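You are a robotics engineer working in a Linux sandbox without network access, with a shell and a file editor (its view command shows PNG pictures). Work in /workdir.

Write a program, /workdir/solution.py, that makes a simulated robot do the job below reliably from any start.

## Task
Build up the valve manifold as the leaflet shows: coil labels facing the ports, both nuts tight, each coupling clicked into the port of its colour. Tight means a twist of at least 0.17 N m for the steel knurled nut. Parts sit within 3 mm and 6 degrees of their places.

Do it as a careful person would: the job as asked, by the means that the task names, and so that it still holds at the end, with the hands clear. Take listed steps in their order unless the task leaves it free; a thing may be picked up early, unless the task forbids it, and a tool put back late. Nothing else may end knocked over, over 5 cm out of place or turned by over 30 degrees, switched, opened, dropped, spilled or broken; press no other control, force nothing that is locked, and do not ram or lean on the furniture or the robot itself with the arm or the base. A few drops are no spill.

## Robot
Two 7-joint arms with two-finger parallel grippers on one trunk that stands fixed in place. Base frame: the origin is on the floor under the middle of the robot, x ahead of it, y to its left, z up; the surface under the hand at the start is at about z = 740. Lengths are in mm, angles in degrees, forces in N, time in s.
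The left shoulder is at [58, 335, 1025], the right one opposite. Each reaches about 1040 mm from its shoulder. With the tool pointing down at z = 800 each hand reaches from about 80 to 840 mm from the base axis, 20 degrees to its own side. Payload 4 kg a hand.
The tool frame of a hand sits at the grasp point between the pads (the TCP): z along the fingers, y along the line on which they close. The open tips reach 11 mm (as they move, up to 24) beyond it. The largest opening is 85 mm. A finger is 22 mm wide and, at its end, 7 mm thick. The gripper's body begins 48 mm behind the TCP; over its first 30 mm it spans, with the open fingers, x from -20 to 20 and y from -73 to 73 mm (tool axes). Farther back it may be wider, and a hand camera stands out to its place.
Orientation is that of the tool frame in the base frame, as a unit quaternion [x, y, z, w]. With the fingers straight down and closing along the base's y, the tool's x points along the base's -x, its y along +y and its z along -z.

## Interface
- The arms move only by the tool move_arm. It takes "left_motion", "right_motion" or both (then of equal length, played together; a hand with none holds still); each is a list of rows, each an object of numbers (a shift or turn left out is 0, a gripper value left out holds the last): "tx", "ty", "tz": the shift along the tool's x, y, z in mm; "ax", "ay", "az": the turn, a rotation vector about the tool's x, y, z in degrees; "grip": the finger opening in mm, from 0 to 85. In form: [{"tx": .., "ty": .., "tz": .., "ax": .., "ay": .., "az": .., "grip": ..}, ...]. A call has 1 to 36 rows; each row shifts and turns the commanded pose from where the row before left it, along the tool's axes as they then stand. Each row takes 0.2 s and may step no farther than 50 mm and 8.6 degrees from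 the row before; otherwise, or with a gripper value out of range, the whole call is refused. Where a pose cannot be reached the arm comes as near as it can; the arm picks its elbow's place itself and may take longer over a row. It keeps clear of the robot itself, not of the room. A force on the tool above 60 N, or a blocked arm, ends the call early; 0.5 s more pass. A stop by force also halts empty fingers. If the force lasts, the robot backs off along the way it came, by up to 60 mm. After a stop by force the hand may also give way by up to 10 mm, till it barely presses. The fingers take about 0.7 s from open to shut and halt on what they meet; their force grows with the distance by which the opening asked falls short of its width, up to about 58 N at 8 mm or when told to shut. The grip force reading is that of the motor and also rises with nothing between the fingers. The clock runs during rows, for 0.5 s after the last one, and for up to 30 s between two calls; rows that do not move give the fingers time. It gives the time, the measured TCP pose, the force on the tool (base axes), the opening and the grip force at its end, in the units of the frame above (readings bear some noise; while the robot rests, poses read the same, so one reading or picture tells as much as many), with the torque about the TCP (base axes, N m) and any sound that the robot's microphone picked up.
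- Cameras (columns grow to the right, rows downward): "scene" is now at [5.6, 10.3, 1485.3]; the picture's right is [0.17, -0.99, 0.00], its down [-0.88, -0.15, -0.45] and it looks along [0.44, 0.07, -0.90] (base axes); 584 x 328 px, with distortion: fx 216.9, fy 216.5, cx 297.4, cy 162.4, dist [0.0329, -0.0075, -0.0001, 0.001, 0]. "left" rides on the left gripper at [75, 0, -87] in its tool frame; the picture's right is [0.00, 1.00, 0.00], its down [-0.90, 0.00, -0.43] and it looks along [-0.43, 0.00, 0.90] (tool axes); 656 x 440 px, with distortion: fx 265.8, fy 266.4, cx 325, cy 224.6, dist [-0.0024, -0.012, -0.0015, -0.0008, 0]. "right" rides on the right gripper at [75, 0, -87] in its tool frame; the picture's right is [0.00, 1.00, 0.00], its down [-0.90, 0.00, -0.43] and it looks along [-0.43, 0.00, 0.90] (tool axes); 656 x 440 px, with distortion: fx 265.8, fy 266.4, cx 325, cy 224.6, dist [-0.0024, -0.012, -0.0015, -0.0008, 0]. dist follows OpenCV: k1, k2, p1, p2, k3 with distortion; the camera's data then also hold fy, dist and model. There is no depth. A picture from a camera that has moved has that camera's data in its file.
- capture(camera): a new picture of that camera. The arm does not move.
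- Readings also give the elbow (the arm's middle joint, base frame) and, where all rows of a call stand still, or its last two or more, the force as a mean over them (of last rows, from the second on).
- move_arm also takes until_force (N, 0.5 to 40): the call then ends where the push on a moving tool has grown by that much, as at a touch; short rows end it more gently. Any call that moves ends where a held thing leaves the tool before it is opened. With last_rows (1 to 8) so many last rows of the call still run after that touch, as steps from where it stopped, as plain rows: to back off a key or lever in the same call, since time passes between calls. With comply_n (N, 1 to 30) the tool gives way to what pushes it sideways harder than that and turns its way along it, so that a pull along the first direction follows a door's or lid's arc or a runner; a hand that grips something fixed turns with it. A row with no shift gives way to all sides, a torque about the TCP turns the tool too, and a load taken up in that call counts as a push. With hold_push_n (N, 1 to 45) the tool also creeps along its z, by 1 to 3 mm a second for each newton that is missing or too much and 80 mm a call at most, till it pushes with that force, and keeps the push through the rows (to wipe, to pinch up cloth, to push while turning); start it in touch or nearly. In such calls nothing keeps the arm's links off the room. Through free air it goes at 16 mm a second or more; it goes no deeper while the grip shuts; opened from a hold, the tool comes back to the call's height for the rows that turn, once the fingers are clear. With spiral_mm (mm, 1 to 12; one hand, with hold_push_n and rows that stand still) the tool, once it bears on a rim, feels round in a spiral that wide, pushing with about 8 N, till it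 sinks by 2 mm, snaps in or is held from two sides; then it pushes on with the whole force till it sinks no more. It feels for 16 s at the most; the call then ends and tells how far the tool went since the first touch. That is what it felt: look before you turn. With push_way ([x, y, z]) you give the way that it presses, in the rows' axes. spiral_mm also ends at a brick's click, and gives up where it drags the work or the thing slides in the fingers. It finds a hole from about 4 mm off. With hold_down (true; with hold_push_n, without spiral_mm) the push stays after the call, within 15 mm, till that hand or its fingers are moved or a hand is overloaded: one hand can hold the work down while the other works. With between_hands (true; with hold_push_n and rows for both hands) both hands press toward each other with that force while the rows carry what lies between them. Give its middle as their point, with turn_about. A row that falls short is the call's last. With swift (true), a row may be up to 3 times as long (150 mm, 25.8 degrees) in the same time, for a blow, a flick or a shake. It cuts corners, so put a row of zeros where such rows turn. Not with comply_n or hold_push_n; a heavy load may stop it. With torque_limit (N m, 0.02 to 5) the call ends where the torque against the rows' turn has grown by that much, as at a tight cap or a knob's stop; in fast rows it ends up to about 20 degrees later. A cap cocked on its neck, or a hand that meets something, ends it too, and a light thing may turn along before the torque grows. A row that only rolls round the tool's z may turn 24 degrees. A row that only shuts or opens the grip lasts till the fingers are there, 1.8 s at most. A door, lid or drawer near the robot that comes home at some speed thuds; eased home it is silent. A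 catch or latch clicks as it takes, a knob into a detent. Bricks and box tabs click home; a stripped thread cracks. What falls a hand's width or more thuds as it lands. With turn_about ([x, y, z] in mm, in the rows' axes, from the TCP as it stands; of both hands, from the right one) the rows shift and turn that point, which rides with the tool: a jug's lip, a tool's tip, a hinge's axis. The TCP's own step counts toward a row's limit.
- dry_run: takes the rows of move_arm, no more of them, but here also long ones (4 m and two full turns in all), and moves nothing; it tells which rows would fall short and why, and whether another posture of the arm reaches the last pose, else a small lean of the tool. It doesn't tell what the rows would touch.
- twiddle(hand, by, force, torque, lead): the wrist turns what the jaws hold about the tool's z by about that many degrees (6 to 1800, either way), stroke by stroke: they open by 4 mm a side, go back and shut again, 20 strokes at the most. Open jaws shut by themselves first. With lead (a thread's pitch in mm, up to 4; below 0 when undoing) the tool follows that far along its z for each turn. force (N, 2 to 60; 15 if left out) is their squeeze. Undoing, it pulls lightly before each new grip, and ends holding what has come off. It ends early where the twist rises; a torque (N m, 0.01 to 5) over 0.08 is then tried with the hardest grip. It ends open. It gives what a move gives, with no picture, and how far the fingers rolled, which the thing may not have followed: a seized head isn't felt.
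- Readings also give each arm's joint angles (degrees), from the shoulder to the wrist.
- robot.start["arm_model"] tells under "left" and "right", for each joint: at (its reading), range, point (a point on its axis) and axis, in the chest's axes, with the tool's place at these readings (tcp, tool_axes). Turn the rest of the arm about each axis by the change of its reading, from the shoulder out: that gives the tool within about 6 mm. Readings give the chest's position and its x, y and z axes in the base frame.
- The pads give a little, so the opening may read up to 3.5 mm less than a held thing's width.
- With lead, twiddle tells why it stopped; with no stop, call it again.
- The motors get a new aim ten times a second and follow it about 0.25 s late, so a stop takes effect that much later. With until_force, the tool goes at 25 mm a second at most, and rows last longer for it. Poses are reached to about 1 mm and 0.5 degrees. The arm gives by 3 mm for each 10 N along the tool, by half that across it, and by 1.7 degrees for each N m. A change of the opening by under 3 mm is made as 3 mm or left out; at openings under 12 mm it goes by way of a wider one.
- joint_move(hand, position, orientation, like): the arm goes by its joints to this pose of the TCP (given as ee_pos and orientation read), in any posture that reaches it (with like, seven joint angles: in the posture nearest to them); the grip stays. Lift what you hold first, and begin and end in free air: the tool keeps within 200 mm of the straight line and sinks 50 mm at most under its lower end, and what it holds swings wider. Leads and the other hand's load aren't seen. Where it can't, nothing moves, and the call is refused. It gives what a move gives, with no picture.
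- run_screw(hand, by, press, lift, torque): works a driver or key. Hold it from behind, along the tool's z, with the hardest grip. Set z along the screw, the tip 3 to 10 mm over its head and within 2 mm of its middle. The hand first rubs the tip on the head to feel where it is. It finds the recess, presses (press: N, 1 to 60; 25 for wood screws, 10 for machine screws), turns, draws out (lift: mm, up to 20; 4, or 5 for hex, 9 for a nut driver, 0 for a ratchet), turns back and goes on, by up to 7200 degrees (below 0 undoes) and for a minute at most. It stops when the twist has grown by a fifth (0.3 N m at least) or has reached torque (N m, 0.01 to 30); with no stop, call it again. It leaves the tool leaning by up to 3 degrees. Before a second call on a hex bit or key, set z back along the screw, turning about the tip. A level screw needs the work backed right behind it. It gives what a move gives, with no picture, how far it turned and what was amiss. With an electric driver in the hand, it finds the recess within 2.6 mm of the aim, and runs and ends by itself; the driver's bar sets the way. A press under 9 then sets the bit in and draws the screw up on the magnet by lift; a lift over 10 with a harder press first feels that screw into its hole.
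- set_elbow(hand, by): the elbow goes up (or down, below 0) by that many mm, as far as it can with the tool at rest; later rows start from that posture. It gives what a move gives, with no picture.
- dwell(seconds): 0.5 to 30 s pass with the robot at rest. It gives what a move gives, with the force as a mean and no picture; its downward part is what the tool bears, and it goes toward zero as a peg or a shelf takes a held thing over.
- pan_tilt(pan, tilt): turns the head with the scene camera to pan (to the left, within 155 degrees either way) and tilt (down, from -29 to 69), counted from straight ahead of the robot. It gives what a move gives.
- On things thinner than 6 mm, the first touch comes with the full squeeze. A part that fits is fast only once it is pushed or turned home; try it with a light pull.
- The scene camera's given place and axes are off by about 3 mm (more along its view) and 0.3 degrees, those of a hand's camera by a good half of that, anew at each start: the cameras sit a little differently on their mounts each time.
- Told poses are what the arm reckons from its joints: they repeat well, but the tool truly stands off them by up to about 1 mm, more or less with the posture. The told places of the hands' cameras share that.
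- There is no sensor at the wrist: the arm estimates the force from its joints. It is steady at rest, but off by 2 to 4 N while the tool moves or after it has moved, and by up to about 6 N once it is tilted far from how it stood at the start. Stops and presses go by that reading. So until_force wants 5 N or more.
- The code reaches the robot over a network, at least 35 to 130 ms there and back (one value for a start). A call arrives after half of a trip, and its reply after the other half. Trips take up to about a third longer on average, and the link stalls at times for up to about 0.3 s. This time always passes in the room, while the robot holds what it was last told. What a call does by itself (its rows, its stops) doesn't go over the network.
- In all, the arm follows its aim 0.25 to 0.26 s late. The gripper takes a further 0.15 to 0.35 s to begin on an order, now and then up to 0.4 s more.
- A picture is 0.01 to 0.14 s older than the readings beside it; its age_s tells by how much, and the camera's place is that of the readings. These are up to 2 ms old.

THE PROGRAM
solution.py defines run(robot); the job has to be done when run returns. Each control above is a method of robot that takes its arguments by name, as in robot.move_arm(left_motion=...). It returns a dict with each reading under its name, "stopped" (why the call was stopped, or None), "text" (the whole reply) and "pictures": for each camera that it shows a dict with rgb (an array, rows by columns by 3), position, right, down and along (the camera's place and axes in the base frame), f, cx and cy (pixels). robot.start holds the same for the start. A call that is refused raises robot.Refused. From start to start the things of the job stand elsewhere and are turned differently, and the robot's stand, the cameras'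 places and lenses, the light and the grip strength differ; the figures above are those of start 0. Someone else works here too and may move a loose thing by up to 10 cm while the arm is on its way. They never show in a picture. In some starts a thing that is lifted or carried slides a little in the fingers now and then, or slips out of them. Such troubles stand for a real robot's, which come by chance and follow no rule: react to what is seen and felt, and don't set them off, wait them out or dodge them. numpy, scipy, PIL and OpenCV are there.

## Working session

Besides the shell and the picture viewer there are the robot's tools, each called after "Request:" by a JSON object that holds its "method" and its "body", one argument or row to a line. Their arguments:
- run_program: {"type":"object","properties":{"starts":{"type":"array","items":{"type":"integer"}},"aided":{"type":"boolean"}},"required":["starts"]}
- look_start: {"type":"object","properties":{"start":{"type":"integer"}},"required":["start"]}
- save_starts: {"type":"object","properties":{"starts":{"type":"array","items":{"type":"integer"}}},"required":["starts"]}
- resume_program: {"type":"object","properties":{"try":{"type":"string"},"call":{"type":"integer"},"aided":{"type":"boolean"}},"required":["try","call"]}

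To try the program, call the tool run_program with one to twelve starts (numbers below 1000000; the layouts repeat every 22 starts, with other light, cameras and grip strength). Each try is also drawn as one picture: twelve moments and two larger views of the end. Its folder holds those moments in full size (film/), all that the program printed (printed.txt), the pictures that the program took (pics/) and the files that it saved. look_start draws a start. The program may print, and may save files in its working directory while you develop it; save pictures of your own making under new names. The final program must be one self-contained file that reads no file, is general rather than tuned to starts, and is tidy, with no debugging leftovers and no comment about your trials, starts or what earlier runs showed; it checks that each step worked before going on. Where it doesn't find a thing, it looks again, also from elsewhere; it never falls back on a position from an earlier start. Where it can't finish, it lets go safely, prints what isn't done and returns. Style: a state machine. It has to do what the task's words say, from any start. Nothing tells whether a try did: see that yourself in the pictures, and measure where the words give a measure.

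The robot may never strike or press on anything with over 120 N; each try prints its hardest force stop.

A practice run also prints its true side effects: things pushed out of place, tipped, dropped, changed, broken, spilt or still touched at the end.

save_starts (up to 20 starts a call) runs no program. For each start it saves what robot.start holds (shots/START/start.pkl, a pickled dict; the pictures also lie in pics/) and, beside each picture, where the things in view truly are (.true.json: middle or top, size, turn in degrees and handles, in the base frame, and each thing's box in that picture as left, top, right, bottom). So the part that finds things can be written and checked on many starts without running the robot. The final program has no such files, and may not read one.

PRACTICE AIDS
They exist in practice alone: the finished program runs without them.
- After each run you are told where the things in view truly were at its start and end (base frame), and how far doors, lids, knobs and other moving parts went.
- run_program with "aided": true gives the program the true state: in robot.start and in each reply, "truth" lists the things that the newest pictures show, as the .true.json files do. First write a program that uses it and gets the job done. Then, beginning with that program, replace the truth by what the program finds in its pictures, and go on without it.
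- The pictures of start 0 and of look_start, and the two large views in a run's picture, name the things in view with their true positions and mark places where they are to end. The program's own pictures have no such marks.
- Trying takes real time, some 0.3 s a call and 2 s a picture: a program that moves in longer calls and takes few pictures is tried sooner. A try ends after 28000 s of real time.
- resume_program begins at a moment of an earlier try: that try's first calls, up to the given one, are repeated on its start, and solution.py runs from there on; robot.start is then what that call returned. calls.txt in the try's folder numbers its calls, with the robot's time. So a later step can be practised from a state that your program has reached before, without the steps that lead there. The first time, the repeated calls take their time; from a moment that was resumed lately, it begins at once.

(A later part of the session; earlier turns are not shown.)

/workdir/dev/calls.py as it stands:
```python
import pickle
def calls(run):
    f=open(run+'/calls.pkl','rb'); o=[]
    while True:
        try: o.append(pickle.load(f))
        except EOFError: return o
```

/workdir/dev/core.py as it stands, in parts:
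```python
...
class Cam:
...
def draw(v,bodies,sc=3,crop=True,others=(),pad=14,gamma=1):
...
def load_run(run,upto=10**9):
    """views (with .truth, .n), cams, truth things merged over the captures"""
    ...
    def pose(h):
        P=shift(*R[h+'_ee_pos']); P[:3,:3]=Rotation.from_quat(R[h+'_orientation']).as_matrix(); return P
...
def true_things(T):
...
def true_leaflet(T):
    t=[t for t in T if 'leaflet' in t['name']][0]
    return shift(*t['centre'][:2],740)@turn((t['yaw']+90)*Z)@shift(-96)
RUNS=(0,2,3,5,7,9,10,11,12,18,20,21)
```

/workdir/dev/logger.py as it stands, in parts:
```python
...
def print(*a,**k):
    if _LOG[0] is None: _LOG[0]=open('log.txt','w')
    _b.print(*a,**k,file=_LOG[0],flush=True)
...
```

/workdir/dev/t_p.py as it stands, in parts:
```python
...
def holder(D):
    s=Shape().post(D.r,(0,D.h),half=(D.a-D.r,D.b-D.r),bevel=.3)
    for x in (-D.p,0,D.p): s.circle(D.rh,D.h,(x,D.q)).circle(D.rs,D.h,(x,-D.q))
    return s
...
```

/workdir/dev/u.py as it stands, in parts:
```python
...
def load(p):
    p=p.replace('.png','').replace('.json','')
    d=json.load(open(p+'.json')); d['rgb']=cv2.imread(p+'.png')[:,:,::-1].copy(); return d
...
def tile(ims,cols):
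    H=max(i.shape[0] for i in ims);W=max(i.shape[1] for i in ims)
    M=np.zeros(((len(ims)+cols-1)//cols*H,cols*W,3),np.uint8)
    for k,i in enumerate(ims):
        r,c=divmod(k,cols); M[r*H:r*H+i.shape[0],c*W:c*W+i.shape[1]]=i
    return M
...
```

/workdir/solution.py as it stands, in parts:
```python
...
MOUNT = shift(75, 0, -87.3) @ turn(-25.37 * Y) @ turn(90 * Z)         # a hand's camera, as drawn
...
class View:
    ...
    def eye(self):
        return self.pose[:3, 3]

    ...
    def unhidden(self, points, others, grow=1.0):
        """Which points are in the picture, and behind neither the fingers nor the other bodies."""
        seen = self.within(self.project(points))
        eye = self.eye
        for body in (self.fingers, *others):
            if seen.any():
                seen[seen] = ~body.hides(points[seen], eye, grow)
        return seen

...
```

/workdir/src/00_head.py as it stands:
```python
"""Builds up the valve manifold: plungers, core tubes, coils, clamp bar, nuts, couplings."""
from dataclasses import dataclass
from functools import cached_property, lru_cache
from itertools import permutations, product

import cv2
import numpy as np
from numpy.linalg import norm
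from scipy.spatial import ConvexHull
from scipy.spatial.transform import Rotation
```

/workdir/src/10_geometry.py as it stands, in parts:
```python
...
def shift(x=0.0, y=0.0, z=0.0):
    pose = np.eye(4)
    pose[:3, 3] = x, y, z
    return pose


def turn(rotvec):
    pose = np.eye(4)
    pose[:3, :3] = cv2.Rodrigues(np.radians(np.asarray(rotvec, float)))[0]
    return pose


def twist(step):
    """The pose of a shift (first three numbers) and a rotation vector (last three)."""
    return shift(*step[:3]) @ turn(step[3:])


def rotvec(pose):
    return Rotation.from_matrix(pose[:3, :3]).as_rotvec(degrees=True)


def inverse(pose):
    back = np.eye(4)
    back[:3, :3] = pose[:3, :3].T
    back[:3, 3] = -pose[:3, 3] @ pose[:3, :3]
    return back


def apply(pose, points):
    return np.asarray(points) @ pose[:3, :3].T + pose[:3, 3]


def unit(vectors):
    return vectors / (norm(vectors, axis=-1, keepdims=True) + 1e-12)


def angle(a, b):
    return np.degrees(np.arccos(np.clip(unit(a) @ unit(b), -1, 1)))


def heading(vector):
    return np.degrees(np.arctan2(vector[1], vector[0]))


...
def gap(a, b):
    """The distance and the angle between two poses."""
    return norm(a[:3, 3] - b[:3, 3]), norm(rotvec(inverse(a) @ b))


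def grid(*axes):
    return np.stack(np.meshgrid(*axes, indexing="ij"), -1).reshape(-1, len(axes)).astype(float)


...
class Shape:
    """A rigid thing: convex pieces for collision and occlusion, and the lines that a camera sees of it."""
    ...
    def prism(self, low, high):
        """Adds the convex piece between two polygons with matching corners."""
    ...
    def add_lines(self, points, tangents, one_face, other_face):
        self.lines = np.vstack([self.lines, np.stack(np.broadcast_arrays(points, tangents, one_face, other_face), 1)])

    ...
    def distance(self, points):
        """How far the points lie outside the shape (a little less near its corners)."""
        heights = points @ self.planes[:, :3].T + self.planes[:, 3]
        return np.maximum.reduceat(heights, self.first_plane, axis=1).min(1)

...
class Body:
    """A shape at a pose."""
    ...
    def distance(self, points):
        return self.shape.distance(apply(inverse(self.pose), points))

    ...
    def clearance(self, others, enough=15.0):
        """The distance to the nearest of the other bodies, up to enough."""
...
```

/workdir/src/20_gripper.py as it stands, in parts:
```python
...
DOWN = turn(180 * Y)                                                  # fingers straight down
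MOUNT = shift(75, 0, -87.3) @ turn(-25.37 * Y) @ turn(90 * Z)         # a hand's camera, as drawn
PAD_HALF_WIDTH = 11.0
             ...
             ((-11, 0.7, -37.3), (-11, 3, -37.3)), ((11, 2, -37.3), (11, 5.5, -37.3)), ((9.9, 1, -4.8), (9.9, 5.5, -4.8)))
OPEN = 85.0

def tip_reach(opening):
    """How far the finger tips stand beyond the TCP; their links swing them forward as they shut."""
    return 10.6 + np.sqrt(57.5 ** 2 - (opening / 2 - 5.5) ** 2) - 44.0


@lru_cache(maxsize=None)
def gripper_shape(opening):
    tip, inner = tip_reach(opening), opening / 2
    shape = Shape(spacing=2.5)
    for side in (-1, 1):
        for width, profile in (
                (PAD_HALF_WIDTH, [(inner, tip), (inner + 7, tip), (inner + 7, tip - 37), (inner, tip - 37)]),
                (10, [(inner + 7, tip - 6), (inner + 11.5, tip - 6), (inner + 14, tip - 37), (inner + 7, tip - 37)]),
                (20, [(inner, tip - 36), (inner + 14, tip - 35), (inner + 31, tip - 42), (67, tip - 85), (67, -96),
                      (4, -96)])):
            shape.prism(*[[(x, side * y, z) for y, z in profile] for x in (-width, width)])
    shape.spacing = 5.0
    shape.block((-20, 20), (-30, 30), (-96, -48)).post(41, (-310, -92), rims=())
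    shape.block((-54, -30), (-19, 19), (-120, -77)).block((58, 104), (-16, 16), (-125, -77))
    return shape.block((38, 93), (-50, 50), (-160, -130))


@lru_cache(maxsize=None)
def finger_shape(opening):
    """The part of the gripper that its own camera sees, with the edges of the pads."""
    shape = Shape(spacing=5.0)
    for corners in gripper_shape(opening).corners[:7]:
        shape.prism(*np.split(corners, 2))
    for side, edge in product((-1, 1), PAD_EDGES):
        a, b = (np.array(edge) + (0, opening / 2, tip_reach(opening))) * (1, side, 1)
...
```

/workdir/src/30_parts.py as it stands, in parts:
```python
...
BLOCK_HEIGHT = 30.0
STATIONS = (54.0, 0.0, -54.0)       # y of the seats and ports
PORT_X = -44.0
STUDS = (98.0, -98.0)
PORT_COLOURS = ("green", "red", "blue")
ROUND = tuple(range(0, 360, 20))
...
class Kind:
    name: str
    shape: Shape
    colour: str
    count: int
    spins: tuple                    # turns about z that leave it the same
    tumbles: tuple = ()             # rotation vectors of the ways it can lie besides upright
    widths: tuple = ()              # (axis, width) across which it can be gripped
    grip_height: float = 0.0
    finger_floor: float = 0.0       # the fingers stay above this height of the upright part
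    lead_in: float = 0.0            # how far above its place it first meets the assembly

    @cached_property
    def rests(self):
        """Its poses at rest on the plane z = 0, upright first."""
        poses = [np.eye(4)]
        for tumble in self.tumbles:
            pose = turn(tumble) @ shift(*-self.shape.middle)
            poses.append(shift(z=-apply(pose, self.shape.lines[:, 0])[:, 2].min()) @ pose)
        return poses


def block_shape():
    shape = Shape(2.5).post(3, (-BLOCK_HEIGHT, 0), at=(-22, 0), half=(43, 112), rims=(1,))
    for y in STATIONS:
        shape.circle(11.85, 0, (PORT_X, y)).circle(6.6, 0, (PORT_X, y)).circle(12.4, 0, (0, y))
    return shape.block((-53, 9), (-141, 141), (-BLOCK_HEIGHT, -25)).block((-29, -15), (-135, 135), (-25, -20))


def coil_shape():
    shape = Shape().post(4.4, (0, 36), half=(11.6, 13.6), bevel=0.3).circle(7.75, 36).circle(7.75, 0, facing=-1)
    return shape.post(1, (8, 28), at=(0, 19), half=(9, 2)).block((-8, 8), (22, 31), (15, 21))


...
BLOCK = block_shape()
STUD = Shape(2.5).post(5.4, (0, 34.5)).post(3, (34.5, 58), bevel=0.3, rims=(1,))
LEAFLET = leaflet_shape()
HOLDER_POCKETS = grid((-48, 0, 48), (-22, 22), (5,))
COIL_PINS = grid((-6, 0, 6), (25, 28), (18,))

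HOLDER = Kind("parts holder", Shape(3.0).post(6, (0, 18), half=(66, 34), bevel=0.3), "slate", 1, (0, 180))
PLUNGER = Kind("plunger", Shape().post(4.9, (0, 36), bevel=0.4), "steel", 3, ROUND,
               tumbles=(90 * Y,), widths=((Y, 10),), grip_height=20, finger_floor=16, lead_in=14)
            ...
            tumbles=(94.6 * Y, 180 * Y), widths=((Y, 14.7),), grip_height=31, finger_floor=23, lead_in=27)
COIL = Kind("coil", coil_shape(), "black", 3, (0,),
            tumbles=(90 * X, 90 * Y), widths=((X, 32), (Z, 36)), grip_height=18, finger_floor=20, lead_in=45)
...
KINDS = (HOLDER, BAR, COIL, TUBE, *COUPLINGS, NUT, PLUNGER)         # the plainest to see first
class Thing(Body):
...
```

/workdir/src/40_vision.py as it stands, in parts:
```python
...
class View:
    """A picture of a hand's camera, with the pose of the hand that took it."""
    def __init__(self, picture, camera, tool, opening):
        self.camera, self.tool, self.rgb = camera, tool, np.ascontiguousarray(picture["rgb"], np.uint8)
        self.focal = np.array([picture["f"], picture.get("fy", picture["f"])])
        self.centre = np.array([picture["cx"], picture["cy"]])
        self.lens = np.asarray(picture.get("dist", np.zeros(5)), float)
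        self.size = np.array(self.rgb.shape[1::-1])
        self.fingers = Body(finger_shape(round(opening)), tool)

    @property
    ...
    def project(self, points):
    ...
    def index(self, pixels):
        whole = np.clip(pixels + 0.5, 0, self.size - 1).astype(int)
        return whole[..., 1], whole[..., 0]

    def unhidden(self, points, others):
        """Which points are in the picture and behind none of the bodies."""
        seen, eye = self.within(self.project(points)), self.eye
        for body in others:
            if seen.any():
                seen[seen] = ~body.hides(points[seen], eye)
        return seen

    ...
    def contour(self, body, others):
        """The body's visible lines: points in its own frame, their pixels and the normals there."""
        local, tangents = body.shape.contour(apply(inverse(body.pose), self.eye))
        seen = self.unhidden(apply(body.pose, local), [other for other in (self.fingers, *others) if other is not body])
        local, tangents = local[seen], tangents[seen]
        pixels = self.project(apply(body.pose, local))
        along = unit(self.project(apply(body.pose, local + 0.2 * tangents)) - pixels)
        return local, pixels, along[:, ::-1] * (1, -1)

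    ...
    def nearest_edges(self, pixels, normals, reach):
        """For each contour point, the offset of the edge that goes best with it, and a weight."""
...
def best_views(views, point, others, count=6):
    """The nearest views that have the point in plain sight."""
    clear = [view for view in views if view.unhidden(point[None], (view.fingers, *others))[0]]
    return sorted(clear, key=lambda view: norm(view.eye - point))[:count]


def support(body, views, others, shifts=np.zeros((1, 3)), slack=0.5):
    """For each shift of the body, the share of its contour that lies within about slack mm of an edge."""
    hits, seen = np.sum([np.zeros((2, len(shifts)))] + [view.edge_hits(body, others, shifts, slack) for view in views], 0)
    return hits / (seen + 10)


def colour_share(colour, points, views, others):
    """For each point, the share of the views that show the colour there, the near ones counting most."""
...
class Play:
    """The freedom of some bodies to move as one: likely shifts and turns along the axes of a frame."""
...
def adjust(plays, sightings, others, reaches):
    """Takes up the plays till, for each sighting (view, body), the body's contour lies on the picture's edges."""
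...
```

View /workdir/view/a.png

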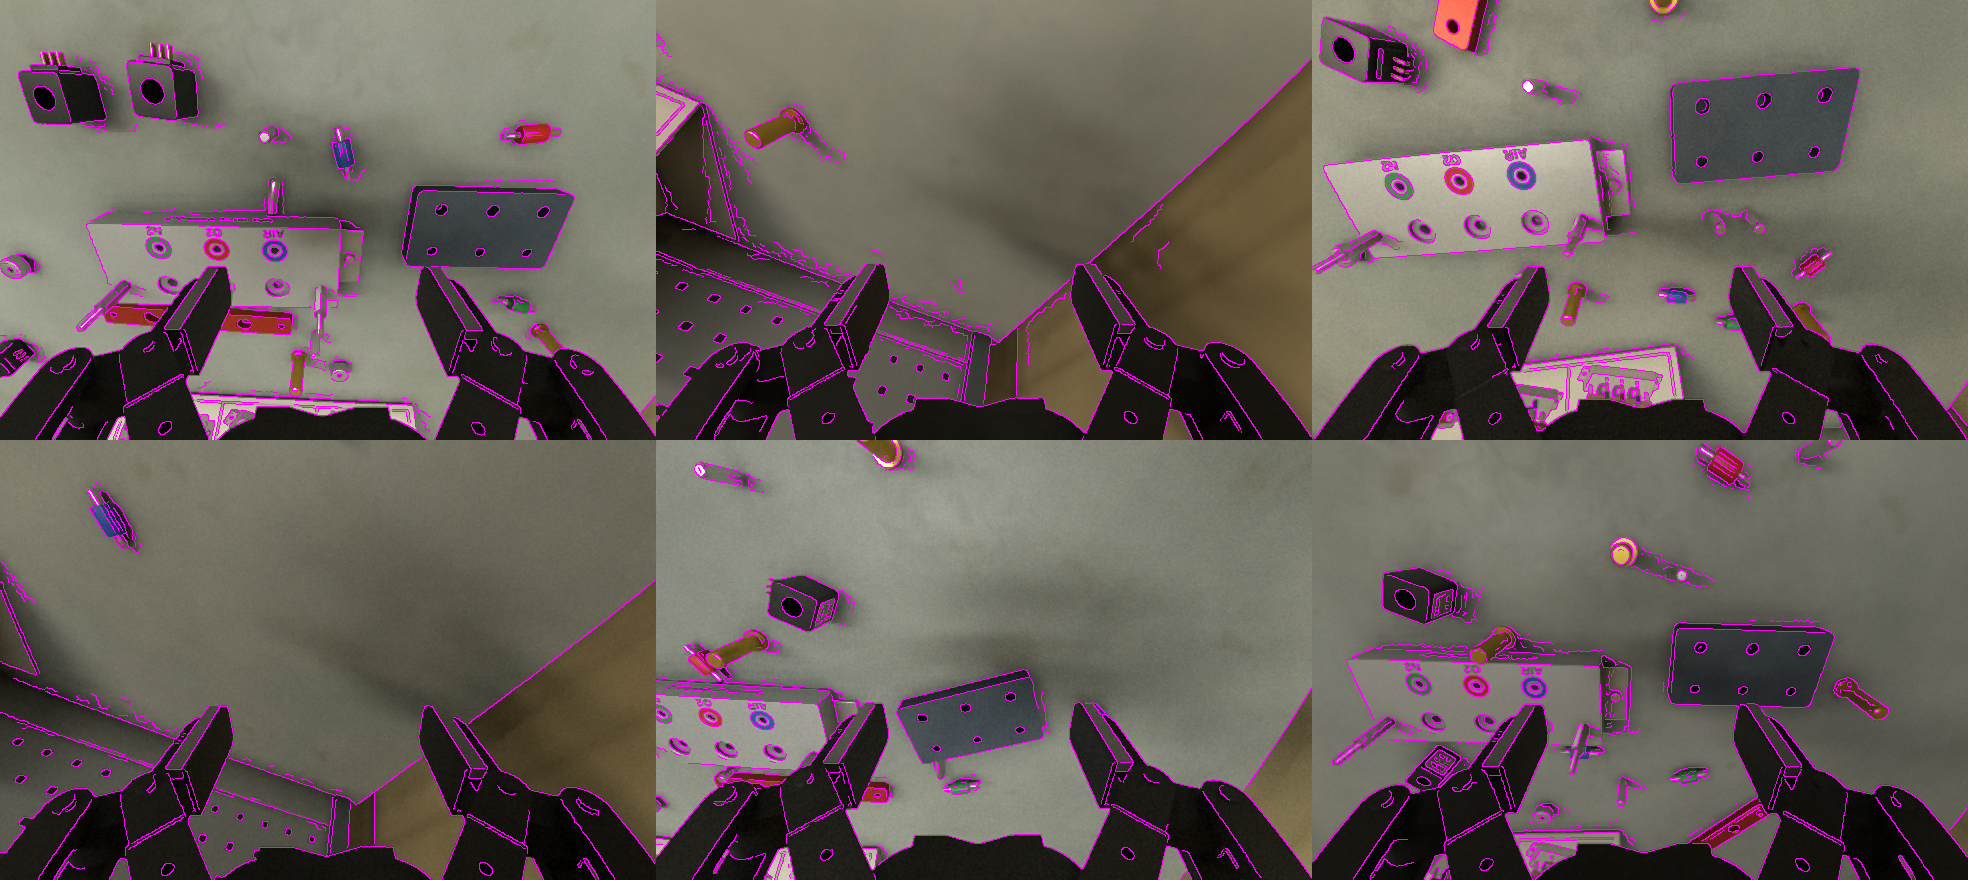

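```bash
cd /workdir && cat > dev/t_cal3.py <<'E'
from core import *
M=pickle.load(open('dev/mounts.pkl','rb')); R=[]; ims=[]
if not os.path.exists('dev/padviews.pkl'):
    L=[]
    for run in RUNS:
        V,c,T=load_run(f'runs/014_start{run}')
        for h in c:
            vs=[v for v in V if v.camera is c[h]]; v=vs[0]; L.append((dict(rgb=np.median([x.rgb for x in vs],0).astype(np.uint8),f=v.focal[0],fy=v.focal[1],cx=v.centre[0],cy=v.centre[1],dist=v.lens),M[run][h]))
    pickle.dump(L,open('dev/padviews.pkl','wb'))
VV=[View(p,Body(None,m),np.eye(4),85) for p,m in pickle.load(open('dev/padviews.pkl','rb'))]
for e in PAD_EDGES:
  for side in (-1,1):
    a,b=(np.array(e)+(0,42.5,tip_reach(85)))*(1,side,1); P=np.linspace(a,b,4); R=[]
    for v in VV:
        px=v.project(P); n=unit(px[-1]-px[0])[::-1]*(1,-1); n=np.tile(n,(4,1)); R.append(v.nearest_edges(px,n,4)[0])
    print(e,side,np.median(R,0),np.std(R,0).mean().round(2),'px/mm',np.array([(v.project(P[1]+k*(1,side,1))-px[1])@n[0] for k in np.eye(3)]))
cv2.imwrite('view/a.png',u.tile([draw(v,[v.fingers],4.5,gamma=.6) for v in VV[:2]],1))
E
python3 dev/t_cal3.py
```

```text
((-11, 0, -10), (-11, 0, -36)) -1 [0.29 0.38 0.46 0.58] 1.54 px/mm [-1.19 -2.36  0.  ]
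((-11, 0, -10), (-11, 0, -36)) 1 [1.39 1.52 1.58 1.74] 1.4 px/mm [ 1.18  2.35 -0.  ]
((11, 6.45, -9), (11, 6.45, -36)) -1 [0.48 0.21 0.5  0.68] 1.63 px/mm [-1.82 -2.32  0.  ]
((11, 6.45, -9), (11, 6.45, -36)) 1 [1.34 1.72 1.83 1.68] 1.44 px/mm [ 1.81  2.32 -0.  ]
((-5, 0, -3.3), (5, 0, -3.3)) -1 [-2.84 -2.6  -2.57 -1.06] 2.25 px/mm [ 0.    2.31 -1.1 ]
((-5, 0, -3.3), (5, 0, -3.3)) 1 [1.79 2.24 2.19 2.22] 1.2 px/mm [-0.  -2.3  1.1]
((-11, 0.7, -37.3), (-11, 3, -37.3)) -1 [-0.6  -0.47 -0.44 -0.35] 1.36 px/mm [-1.93 -0.   -2.96]
((-11, 0.7, -37.3), (-11, 3, -37.3)) 1 [0.58 0.59 0.59 0.39] 1.47 px/mm [1.93 0.   2.96]
((11, 2, -37.3), (11, 5.5, -37.3)) -1 [-0.12 -0.12 -0.1  -0.12] 1.1 px/mm [-2.47  0.   -2.8 ]
((11, 2, -37.3), (11, 5.5, -37.3)) 1 [0.59 0.36 0.49 0.2 ] 1.25 px/mm [ 2.47 -0.    2.8 ]
((9.9, 1, -4.8), (9.9, 5.5, -4.8)) -1 [-3.5  -0.91 -3.41 -3.49] 2.33 px/mm [-2.06  0.   -1.5 ]
((9.9, 1, -4.8), (9.9, 5.5, -4.8)) 1 [ 0.7  -0.99  0.99  1.04] 2.69 px/mm [ 2.06 -0.    1.5 ]
```

View /workdir/view/a.png

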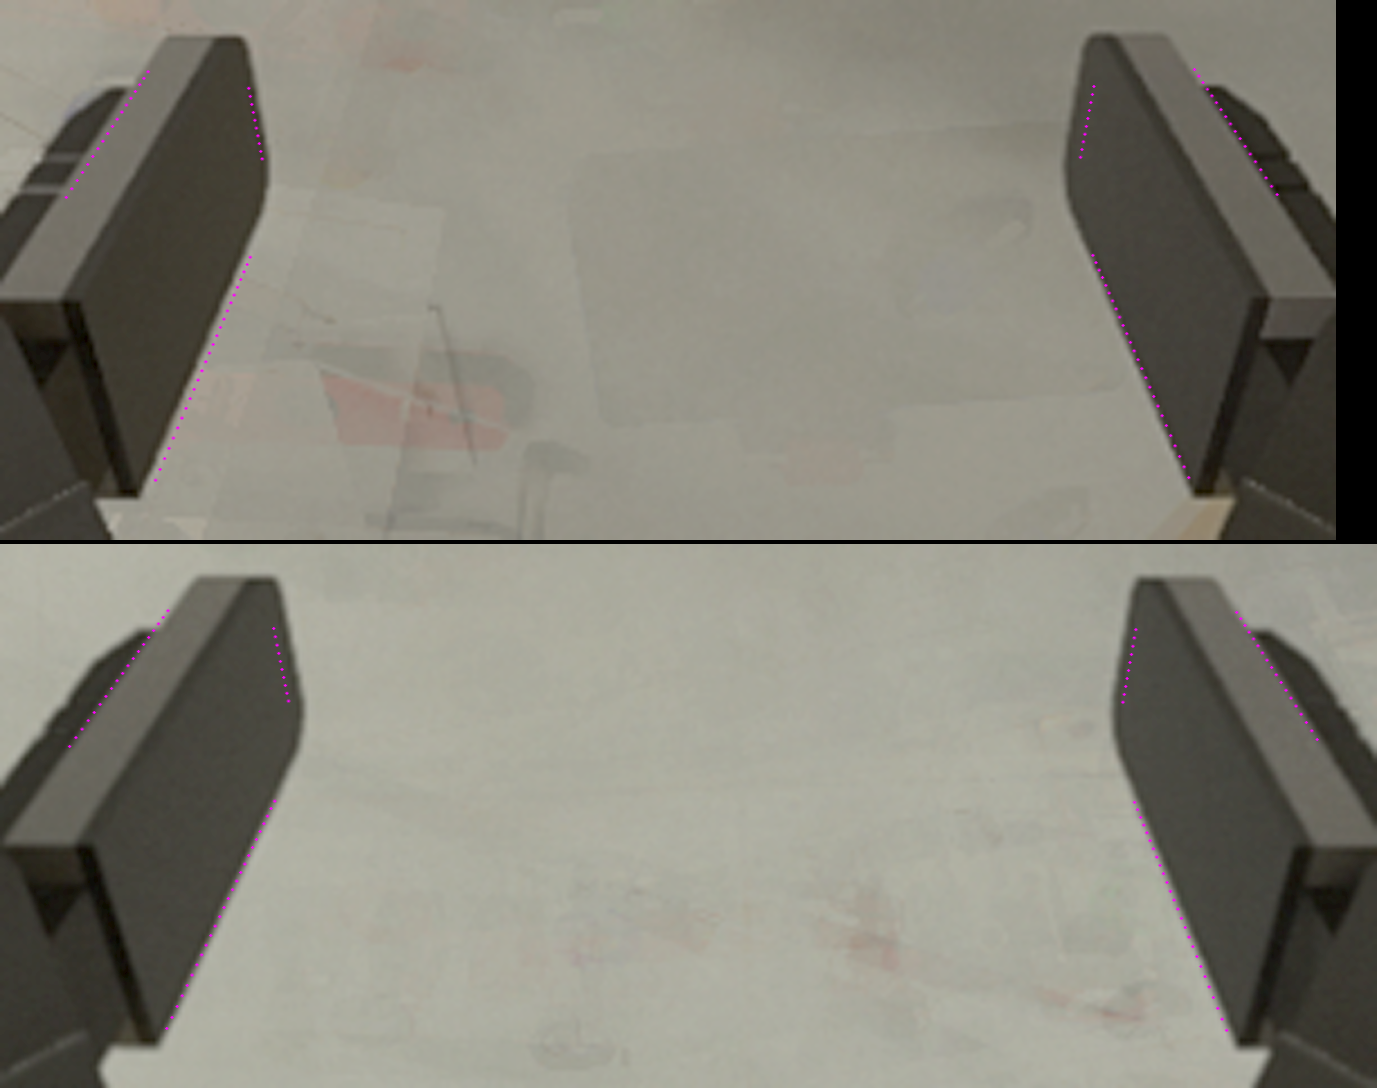

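```bash
cd /workdir && cat > dev/t_cal3.py <<'E'
from core import *
from scipy.optimize import least_squares
L=pickle.load(open('dev/padviews.pkl','rb'))
VV=[View(p,Body(None,m),np.eye(4),85) for p,m in L]
def edges(q):
    inner,outer,tip,top,top2,cz=q
    return [np.array(e)*(1,s,1) for s in (-1,1) for e in (((-11,inner,tip-7),(-11,inner,top+1)),((11,outer,tip-5),(11,outer,top+1)),((-5,inner,tip),(5,inner,tip)),((-11,inner+.8,top),(-11,inner+2.6,top)),((11,inner+2,top2),(11,inner+5.5,top2)),((10.2,inner+1,cz),(10.2,inner+5.5,cz)))]
def pts(x,i):
    VV[i].camera.pose=L[i][1]@twist(x[6+6*i:12+6*i]); return VV[i].project(np.array([np.linspace(a,b,5) for a,b in edges(x[:6])]))
x=np.r_[42.5,49,9.3,-26.5,-26.5,8,np.zeros(6*len(VV))]
for reach in (5,4,3,2,2):
    obs=[]
    for i,v in enumerate(VV):
        p=pts(x,i); n=np.repeat(unit(p[:,-1]-p[:,0])[:,::-1]*(1,-1),5,0); p=p.reshape(-1,2); o,w=v.nearest_edges(p,n,reach); obs.append((p+o[:,None]*n,n,w))
    def f(x): return np.concatenate([((pts(x,i).reshape(-1,2)-p)*n).sum(1)*w/.4 for i,(p,n,w) in enumerate(obs)]+[(x[6:].reshape(-1,6)/(.8,.8,.8,.15,.15,.15)).ravel()])
    r=least_squares(f,x,loss='soft_l1',max_nfev=6); x=r.x; print(x[:6],np.median(np.abs(r.fun))*.4)
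print(x[6:].reshape(-1,6).mean(0),x[6:].reshape(-1,6).std(0))
D=np.array([np.r_[v.camera.pose[:3,3]-MOUNT[:3,3],rotvec(inverse(MOUNT)@v.camera.pose)] for v in VV]); print(D.mean(0),D.std(0),tip_reach(85))
E
time python3 dev/t_cal3.py
```

```text
[ 42.37  49.18   9.52 -26.48 -26.65   8.26] 0.37297719630485915
[ 42.65  49.14  10.63 -26.71 -26.89   8.06] 0.14916408332539174
[ 42.66  49.15  10.67 -26.7  -26.88   8.09] 0.12666748125392038
[ 42.67  49.15  10.71 -26.66 -26.85   8.14] 0.11104845985167547
[ 42.78  49.32  11.18 -26.29 -26.48   8.73] 0.09473212498061233
[-0.28 -0.03 -0.    0.04  0.02  0.02] [0.59 0.55 0.33 0.09 0.04 0.04]
[ 0.1   0.31 -0.07 -0.14  0.02 -0.02] [1.31 1.05 1.85 0.12 0.11 0.09] 10.61420225336363
real	0m16.557s
user	0m18.116s
sys	0m0.101s
```

```bash
cd /workdir && python3 - <<'E'
p='src/20_gripper.py'; s=open(p).read()
s=s[:s.index('PAD_EDGES')]+s[s.index('OPEN = 85.0'):]
s=s.replace('MOUNT = shift(75, 0, -87.3) @ turn(-25.37 * Y) @ turn(90 * Z) ','MOUNT = shift(75, 0, -87.3) @ turn(-25.5 * Y) @ turn(90 * Z)  ')
s=s[:s.index('@lru_cache(maxsize=None)\ndef finger_shape')]+'''@lru_cache(maxsize=None)
def finger_shape(opening):
    """The part of the gripper that hides things from its own camera."""
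    shape = Shape(spacing=5.0)
    for corners in gripper_shape(opening).corners[:7]:
        shape.prism(*np.split(corners, 2))
    return shape


def pad_shape(opening):
    """The two pads, with the edges that the hand's camera sees."""
    tip, inner = tip_reach(opening), opening / 2
    shape = Shape()
    for side in (-1, 1):
        shape.block((-PAD_HALF_WIDTH, PAD_HALF_WIDTH), (side * inner, side * (inner + 6.5)), (tip - 37.4, tip - 2.5))
        for edge in (((-11, 0, -7), (-11, 0, -36)), ((11, 6.5, -5), (11, 6.5, -36)), ((-5, 0, 0), (5, 0, 0)),
                     ((-11, 0.8, -37.3), (-11, 2.6, -37.3)), ((11, 2, -37.4), (11, 5.5, -37.4)),
                     ((10.2, 1, -2.5), (10.2, 5.5, -2.5))):
            a, b = np.add(edge, (0, inner, tip)) * (1, side, 1)
            shape.add_lines(np.linspace(a, b, 6), unit(b - a), X, X)
    return shape


'''
open(p,'w').write(s)
p='src/40_vision.py'; s=open(p).read()
s=s.replace("        self.fingers = Body(finger_shape(round(opening)), tool)\n","        self.fingers = [Body(finger_shape(round(opening)), tool)]\n")
s=s.replace('''"""Which points are in the picture and behind none of the bodies."""''','''"""Which points are in the picture, and behind neither the fingers nor the other bodies."""''')
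s=s.replace("        for body in others:\n            if seen.any():","        for body in (*self.fingers, *others):\n            if seen.any():")
s=s.replace("(view.fingers, *others)","others").replace("for other in (self.fingers, *others) if","for other in others if")
open(p,'w').write(s)
p='src/30_parts.py'; s=open(p).read()
s=s.replace('''    lead_in: float = 0.0            # how far above its place it first meets the assembly
''','''    lead_in: float = 0.0            # how far above its place it first meets the assembly
    marks: tuple = ()               # (colour, points) that tell which way round it is
''')
s=s.replace('''        return poses

''','''        return poses

    @cached_property
    def stances(self):
        """Its poses at rest, in steps of heading."""
        step = 3 if self.shape.reach > 60 else 15
        upright = np.arange(0, 360 / len(self.spins), step) if self.spins is not ROUND else [0]
        return [turn(spin * Z) @ rest for k, rest in enumerate(self.rests) for spin in (range(0, 360, step) if k else upright)]

''',1)
s=s.replace("COIL_PINS = grid((-6, 0, 6), (25, 28), (18,))\n","")
s=s.replace('COIL = Kind("coil", coil_shape(), "black", 3, (0,),','COIL = Kind("coil", coil_shape(), "black", 3, (0,), marks=(("brass", grid((-6, 0, 6), (25, 28), (18,))),),')
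open(p,'w').write(s)
E
sed -i 's/^from dataclasses import dataclass/from copy import copy\nfrom dataclasses import dataclass/' src/00_head.py
cat > src/45_bench.py <<'E'
# ---------------------------------------------------------------- what is on the bench

CELL = 3.0                          # of the grids on which things are sought
PROBE_HEIGHT = 6.0                  # each part is solid at this height, however it lies
WORK_AREA = (290, -680), (900, 400)
FAIR_MATCH = 0.4                    # the least share of a thing's contour that has to lie on edges


def calibrate(camera, views, opening):
    """Sets the camera's place on its hand from where it sees the pads."""
    pads, views = Body(pad_shape(opening), np.eye(4)), [copy(view) for view in views]
    for view in views:
        view.tool, view.fingers = np.eye(4), []
    shifts = grid(*[np.arange(-9, 9.1, 1.5)] * 3)
    camera.pose = shift(*-shifts[support(pads, views, (), shifts, slack=1).argmax()]) @ camera.pose
    adjust([Play([camera], camera.pose, (3, 3, 3, 0, 0, 0.05))], list(product(views, [pads])), (), (3, 2, 2))
    return support(pads, views, ())[0]


def patches(cells, mask):
    """The cells of each connected patch of the mask."""
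    count, labels = cv2.connectedComponents(np.uint8(mask))
    cells, labels = cells[mask], labels[mask]
    return [cells[labels == label] for label in range(1, count)]


def footprint(body):
    """A filter that averages over the cells well inside a body that rests at the origin."""
    span = np.arange(-(body.shape.reach // CELL), body.shape.reach // CELL + 1) * CELL
    inside = body.distance(grid(span, span, [PROBE_HEIGHT + 0.5])) < -0.9
    return inside.reshape(len(span), -1) / inside.sum()


class Bench:
    """What is known of the bench, the manifold and the parts."""

    def __init__(self):
        self.height, self.wall = 740.0, 490.0
        self.manifold, self.ports = [], {}
        self.leaflet = []
        self.things = []

    def obstacles(self, but=None):
        return [body for body in self.manifold + self.leaflet + self.things if body is not but]

    def missing(self):
        return [kind for kind in KINDS for _ in range(kind.count - sum(thing.kind is kind for thing in self.things))]

    def colour_map(self, colour, views, area, height):
        """A grid over the area at that height, and for each cell the share of views that show the colour there."""
        xs, ys = (np.arange(low, high, CELL) for low, high in zip(*area))
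        cells = grid(xs, ys, [self.height + height])
        return cells.reshape(len(xs), -1, 3), colour_share(colour, cells, views, self.obstacles()).reshape(len(xs), -1)

    def find_manifold(self, views):
        """Looks for the three coloured rings in a row."""
        spots, found = [], []
        for colour in PORT_COLOURS:
            cells, share = self.colour_map(colour, views, WORK_AREA, BLOCK_HEIGHT)
            spots.append([(patch.mean(0), colour) for patch in patches(cells, cv2.blur(share, (7, 7)) > 0.3)])
        for trio in product(*spots):
            for row in permutations(trio):
                (left, middle, right), colours = zip(*row)
                if abs(norm(left - right) - 2 * STATIONS[0]) < 12 and norm(left + right - 2 * middle) < 16:
                    block = Body(BLOCK, shift(*middle) @ turn((heading(left - right) - 90) * Z) @ shift(-PORT_X))
                    near = best_views(views, middle, (), 8)
                    adjust([Play([block], block.pose, (4, 4, 4, 0, 0, 3))], list(product(near, [block])), (), (5, 3, 2))
                    found.append((support(block, near, ())[0], block, colours))
        score, block, colours = max(found, key=lambda entry: entry[0], default=(0, None, None))
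        if score > 0.55:
            self.manifold = [block] + [Body(STUD, block.pose @ shift(y=y)) for y in STUDS]
            self.ports = dict(zip(colours, STATIONS))
            self.height, self.wall = block.pose[2, 3] - BLOCK_HEIGHT, block.pose[1, 3] + 700

    def find_leaflet(self, views):
        """It stands behind the manifold."""
        middle = self.manifold[0].pose @ shift(215, 0, -BLOCK_HEIGHT)
        near = sorted(views, key=lambda view: norm((view.eye - middle[:3, 3]) * (1, 0.5, 1)))[:10]
        shifts, found = grid(np.arange(-100, 101, 5), np.arange(-160, 161, 8), [0]), []
        for spin in range(-20, 21, 2):
            leaflet = Body(LEAFLET, middle @ turn(spin * Z))
            scores = support(leaflet, near, (), shifts, slack=5)
            found.append((scores.max(), Body(LEAFLET, shift(*shifts[scores.argmax()]) @ leaflet.pose)))
        score, leaflet = max(found, key=lambda entry: entry[0])
        self.leaflet = [leaflet] * bool(score > FAIR_MATCH)
        return score

    def guesses(self, kind, views, area):
        """Likely poses of such things, the best first: where the colour is right and the outline meets edges."""
        cells, share = self.colour_map(kind.colour, views, area, PROBE_HEIGHT)
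        spots = [(stance, patch - PROBE_HEIGHT * Z) for stance in kind.stances
                 for patch in patches(cells, cv2.filter2D(share, -1, footprint(Thing(kind, stance))) > 0.45)]
        spots += [(np.eye(4), pocket[None]) for holder in self.things if (holder.kind, kind) == (HOLDER, PLUNGER)
                  for pocket in apply(holder.pose, HOLDER_POCKETS)]
        found, near = [], {}
        for stance, places in spots:
            middle = places.mean(0)
            key = tuple(middle // 30)
            if key not in near:
                near[key] = best_views(views, middle, ())
            scores = support(Thing(kind, shift(*middle) @ stance), near[key], (), places - middle, slack=2.5)
            for _ in range(kind.count):
                place = places[scores.argmax()]
                found.append((scores.max(), Thing(kind, shift(*place) @ stance)))
                scores[norm(places - place, axis=1) < 10] = 0
        return [thing for score, thing in sorted(found, key=lambda entry: -entry[0]) if score > 0.25]

    def settle(self, thing, views):
        """Fits the place and heading of a thing at rest to the views, and tells how well it matches them."""
        others = self.obstacles(but=thing)
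        near = best_views(views, thing.middle, ())
        turns = thing.kind.spins is not ROUND or abs(thing.pose[2, 2]) < 0.9
        adjust([Play([thing], shift(*thing.middle), (3, 3, 0, 0, 0, 8 * turns))], list(product(near, [thing])), others, (4, 3, 2))
        return support(thing, near, others)[0] + sum(0.2 * colour_share(colour, apply(thing.pose, points), near, others).mean()
                                                     for colour, points in thing.kind.marks)

    def seek(self, views, area=WORK_AREA):
        """Adds the missing things that the views show."""
        for kind in dict.fromkeys(self.missing()):
            guesses, found = self.guesses(kind, views, area), []
            while guesses and len(found) < kind.count + 3:
                rivals = [thing for thing in guesses if norm(thing.middle - guesses[0].middle) < kind.shape.reach][:8]
                scores = [self.settle(thing, views) for thing in rivals]
                best = rivals[np.argmax(scores)]
                found.append((max(scores), best))
                guesses = [thing for thing in guesses[1:] if thing.clearance([best], 0) > -1 and thing is not best]
            for score, thing in sorted(found, key=lambda entry: -entry[0]):
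                thing.score = score
                if score > FAIR_MATCH and kind in self.missing() and thing.clearance(self.things + self.manifold, 0) > -3:
                    self.things.append(thing)
                else:
                    self.rejected.append(thing)


E
cat > dev/t_det.py <<'E'
from core import *
for run in eval(sys.argv[1]) if len(sys.argv)>1 else RUNS:
    V,c,T=load_run(f'runs/014_start{run}'); th=true_things(T); t0=time.time(); cs=[]
    for h in c: c[h].pose=MOUNT; cs.append(calibrate(c[h],[v for v in V if v.camera is c[h]][:6],85.2))
    B=Bench(); B.rejected=[]; B.find_manifold(V); t1=time.time(); ls=B.find_leaflet(V); t2=time.time(); B.seek(V); t3=time.time()
    m=B.manifold[0]; D=inverse(true_leaflet(T))@B.leaflet[0].pose if B.leaflet else np.eye(4)*np.nan
    print(run,np.array(cs),m.pose[:3,3],'leaflet',round(ls,2),D[:2,3].round(),heading(D[:3,0]).round(),'t',np.diff([t0,t1,t2,t3]).round(1),'missing',[k.name for k in B.missing()])
    o=[]
    for t in B.things:
        q=min([x for x in th if x.kind is t.kind],key=lambda x:norm(x.middle-t.middle)); a=min(gap(q.pose@turn(s*Z),t.pose)[1] for s in t.kind.spins) if t.kind.spins is not ROUND else angle(q.pose[:3,2],t.pose[:3,2]); e=norm((q.middle-t.middle)[:2])
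        o.append(f'{t.kind.name[:4]}:{t.score:.2f}'+(f'(!{e:.1f},{a:.0f})' if e>2 or a>4 else ''))
    print('   ',*o); print('    rej',*[f'{t.kind.name[:4]}:{t.score:.2f}{t.middle[:2].round()}' for t in B.rejected if t.score>.3])
E
time python3 dev/t_det.py
```

```text
Still running in the background as job /tmp/bash_jobs.1000/42be608b0cfe (pid 3358).
```

```bash
cd /workdir && J=/tmp/bash_jobs.1000/42be608b0cfe; cat $J/stdout $J/stderr; kill -- -$(cat $J/pid); export OMP_NUM_THREADS=1 OPENBLAS_NUM_THREADS=1; timeout -s INT 120 python3 -u -m cProfile -s cumtime dev/t_det.py "[0]" 2>&1 | head -40 | cut -c1-260
```

```text
0 [0.92 0.94] [ 616.96 -110.16  770.22] leaflet 0.92 [-0.  1.] 0.0 t [ 2.6  2.1 57.6] missing ['plunger']
    part:0.89 clam:0.91 coil:0.94 coil:0.92 coil:0.92 core:0.85 core:0.84 core:0.84 gree:0.62 red :0.61 blue:0.63 nut:0.72 nut:0.71 plun:0.77 plun:0.40(!232.4,90)
    rej part:0.89[554. 145.] part:0.89[554. 145.] clam:0.91[735. -34.] coil:0.46[425. -92.] coil:0.41[ 645. -326.] nut:0.39[458. 303.] nut:0.31[ 461. -338.] plun:0.59[581.  24.] plun:0.56[581.  24.] plun:0.36[ 454. -335.] plun:0.35[800. -51.]
         9751613 function calls (9736901 primitive calls) in 63.037 seconds

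   Ordered by: cumulative time

   ncalls  tottime  percall  cumtime  percall filename:lineno(function)
    389/1    0.004    0.000   63.037   63.037 {built-in method builtins.exec}
        1    0.002    0.002   63.037   63.037 t_det.py:1(<module>)
        1    0.025    0.025   57.618   57.618 45_bench.py:117(seek)
        9    0.153    0.017   50.575    5.619 45_bench.py:88(guesses)
     2346    0.071    0.000   44.046    0.019 40_vision.py:133(support)
    13387    8.038    0.001   43.888    0.003 40_vision.py:102(edge_hits)
    83911   11.155    0.000   18.161    0.000 40_vision.py:54(project)
    25704    1.179    0.000   13.966    0.001 40_vision.py:75(unhidden)
    16492    0.353    0.000   12.252    0.001 40_vision.py:93(contour)
    69512    1.144    0.000    9.660    0.000 10_geometry.py:182(hides)
       38    0.237    0.006    9.361    0.246 40_vision.py:139(colour_share)
       12    0.000    0.000    9.315    0.776 45_bench.py:49(colour_map)
    39091    2.548    0.000    8.958    0.000 40_vision.py:68(within)
   482297    8.828    0.000    8.828    0.000 {method 'reduce' of 'numpy.ufunc' objects}
    41033    3.071    0.000    6.956    0.000 10_geometry.py:141(hides)
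      181    0.006    0.000    6.685    0.037 45_bench.py:108(settle)
    42242    0.035    0.000    6.490    0.000 {method 'all' of 'numpy.ndarray' objects}
    42260    0.019    0.000    6.454    0.000 _methods.py:66(_all)
   363370    5.526    0.000    5.576    0.000 10_geometry.py:35(apply)
      185    0.107    0.001    5.147    0.028 40_vision.py:165(adjust)
    16492    1.168    0.000    4.377    0.000 10_geometry.py:150(contour)
    84994    3.642    0.000    3.642    0.000 {method 'reduceat' of 'numpy.ufunc' objects}
   184691    0.217    0.000    3.575    0.000 fromnumeric.py:2241(clip)
   204724    0.130    0.000    3.444    0.000 fromnumeric.py:51(_wrapfunc)
   184681    0.089    0.000    3.207    0.000 {method 'clip' of 'numpy.ndarray' objects}
    13810    0.287    0.000    3.205    0.000 40_vision.py:71(index)
   184691    3.119    0.000    3.119    0.000 _methods.py:98(_clip)
   119036    0.582    0.000    2.192    0.000 10_geometry.py:39(unit)
        1    0.001    0.001    2.137    2.137 45_bench.py:75(find_leaflet)
   168421    0.706    0.000    2.083    0.000 _linalg.py:2623(norm)
        1    0.001    0.001    2.041    2.041 45_bench.py:55(find_manifold)
      510    1.897    0.004    1.897    0.004 {filter2D}
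```

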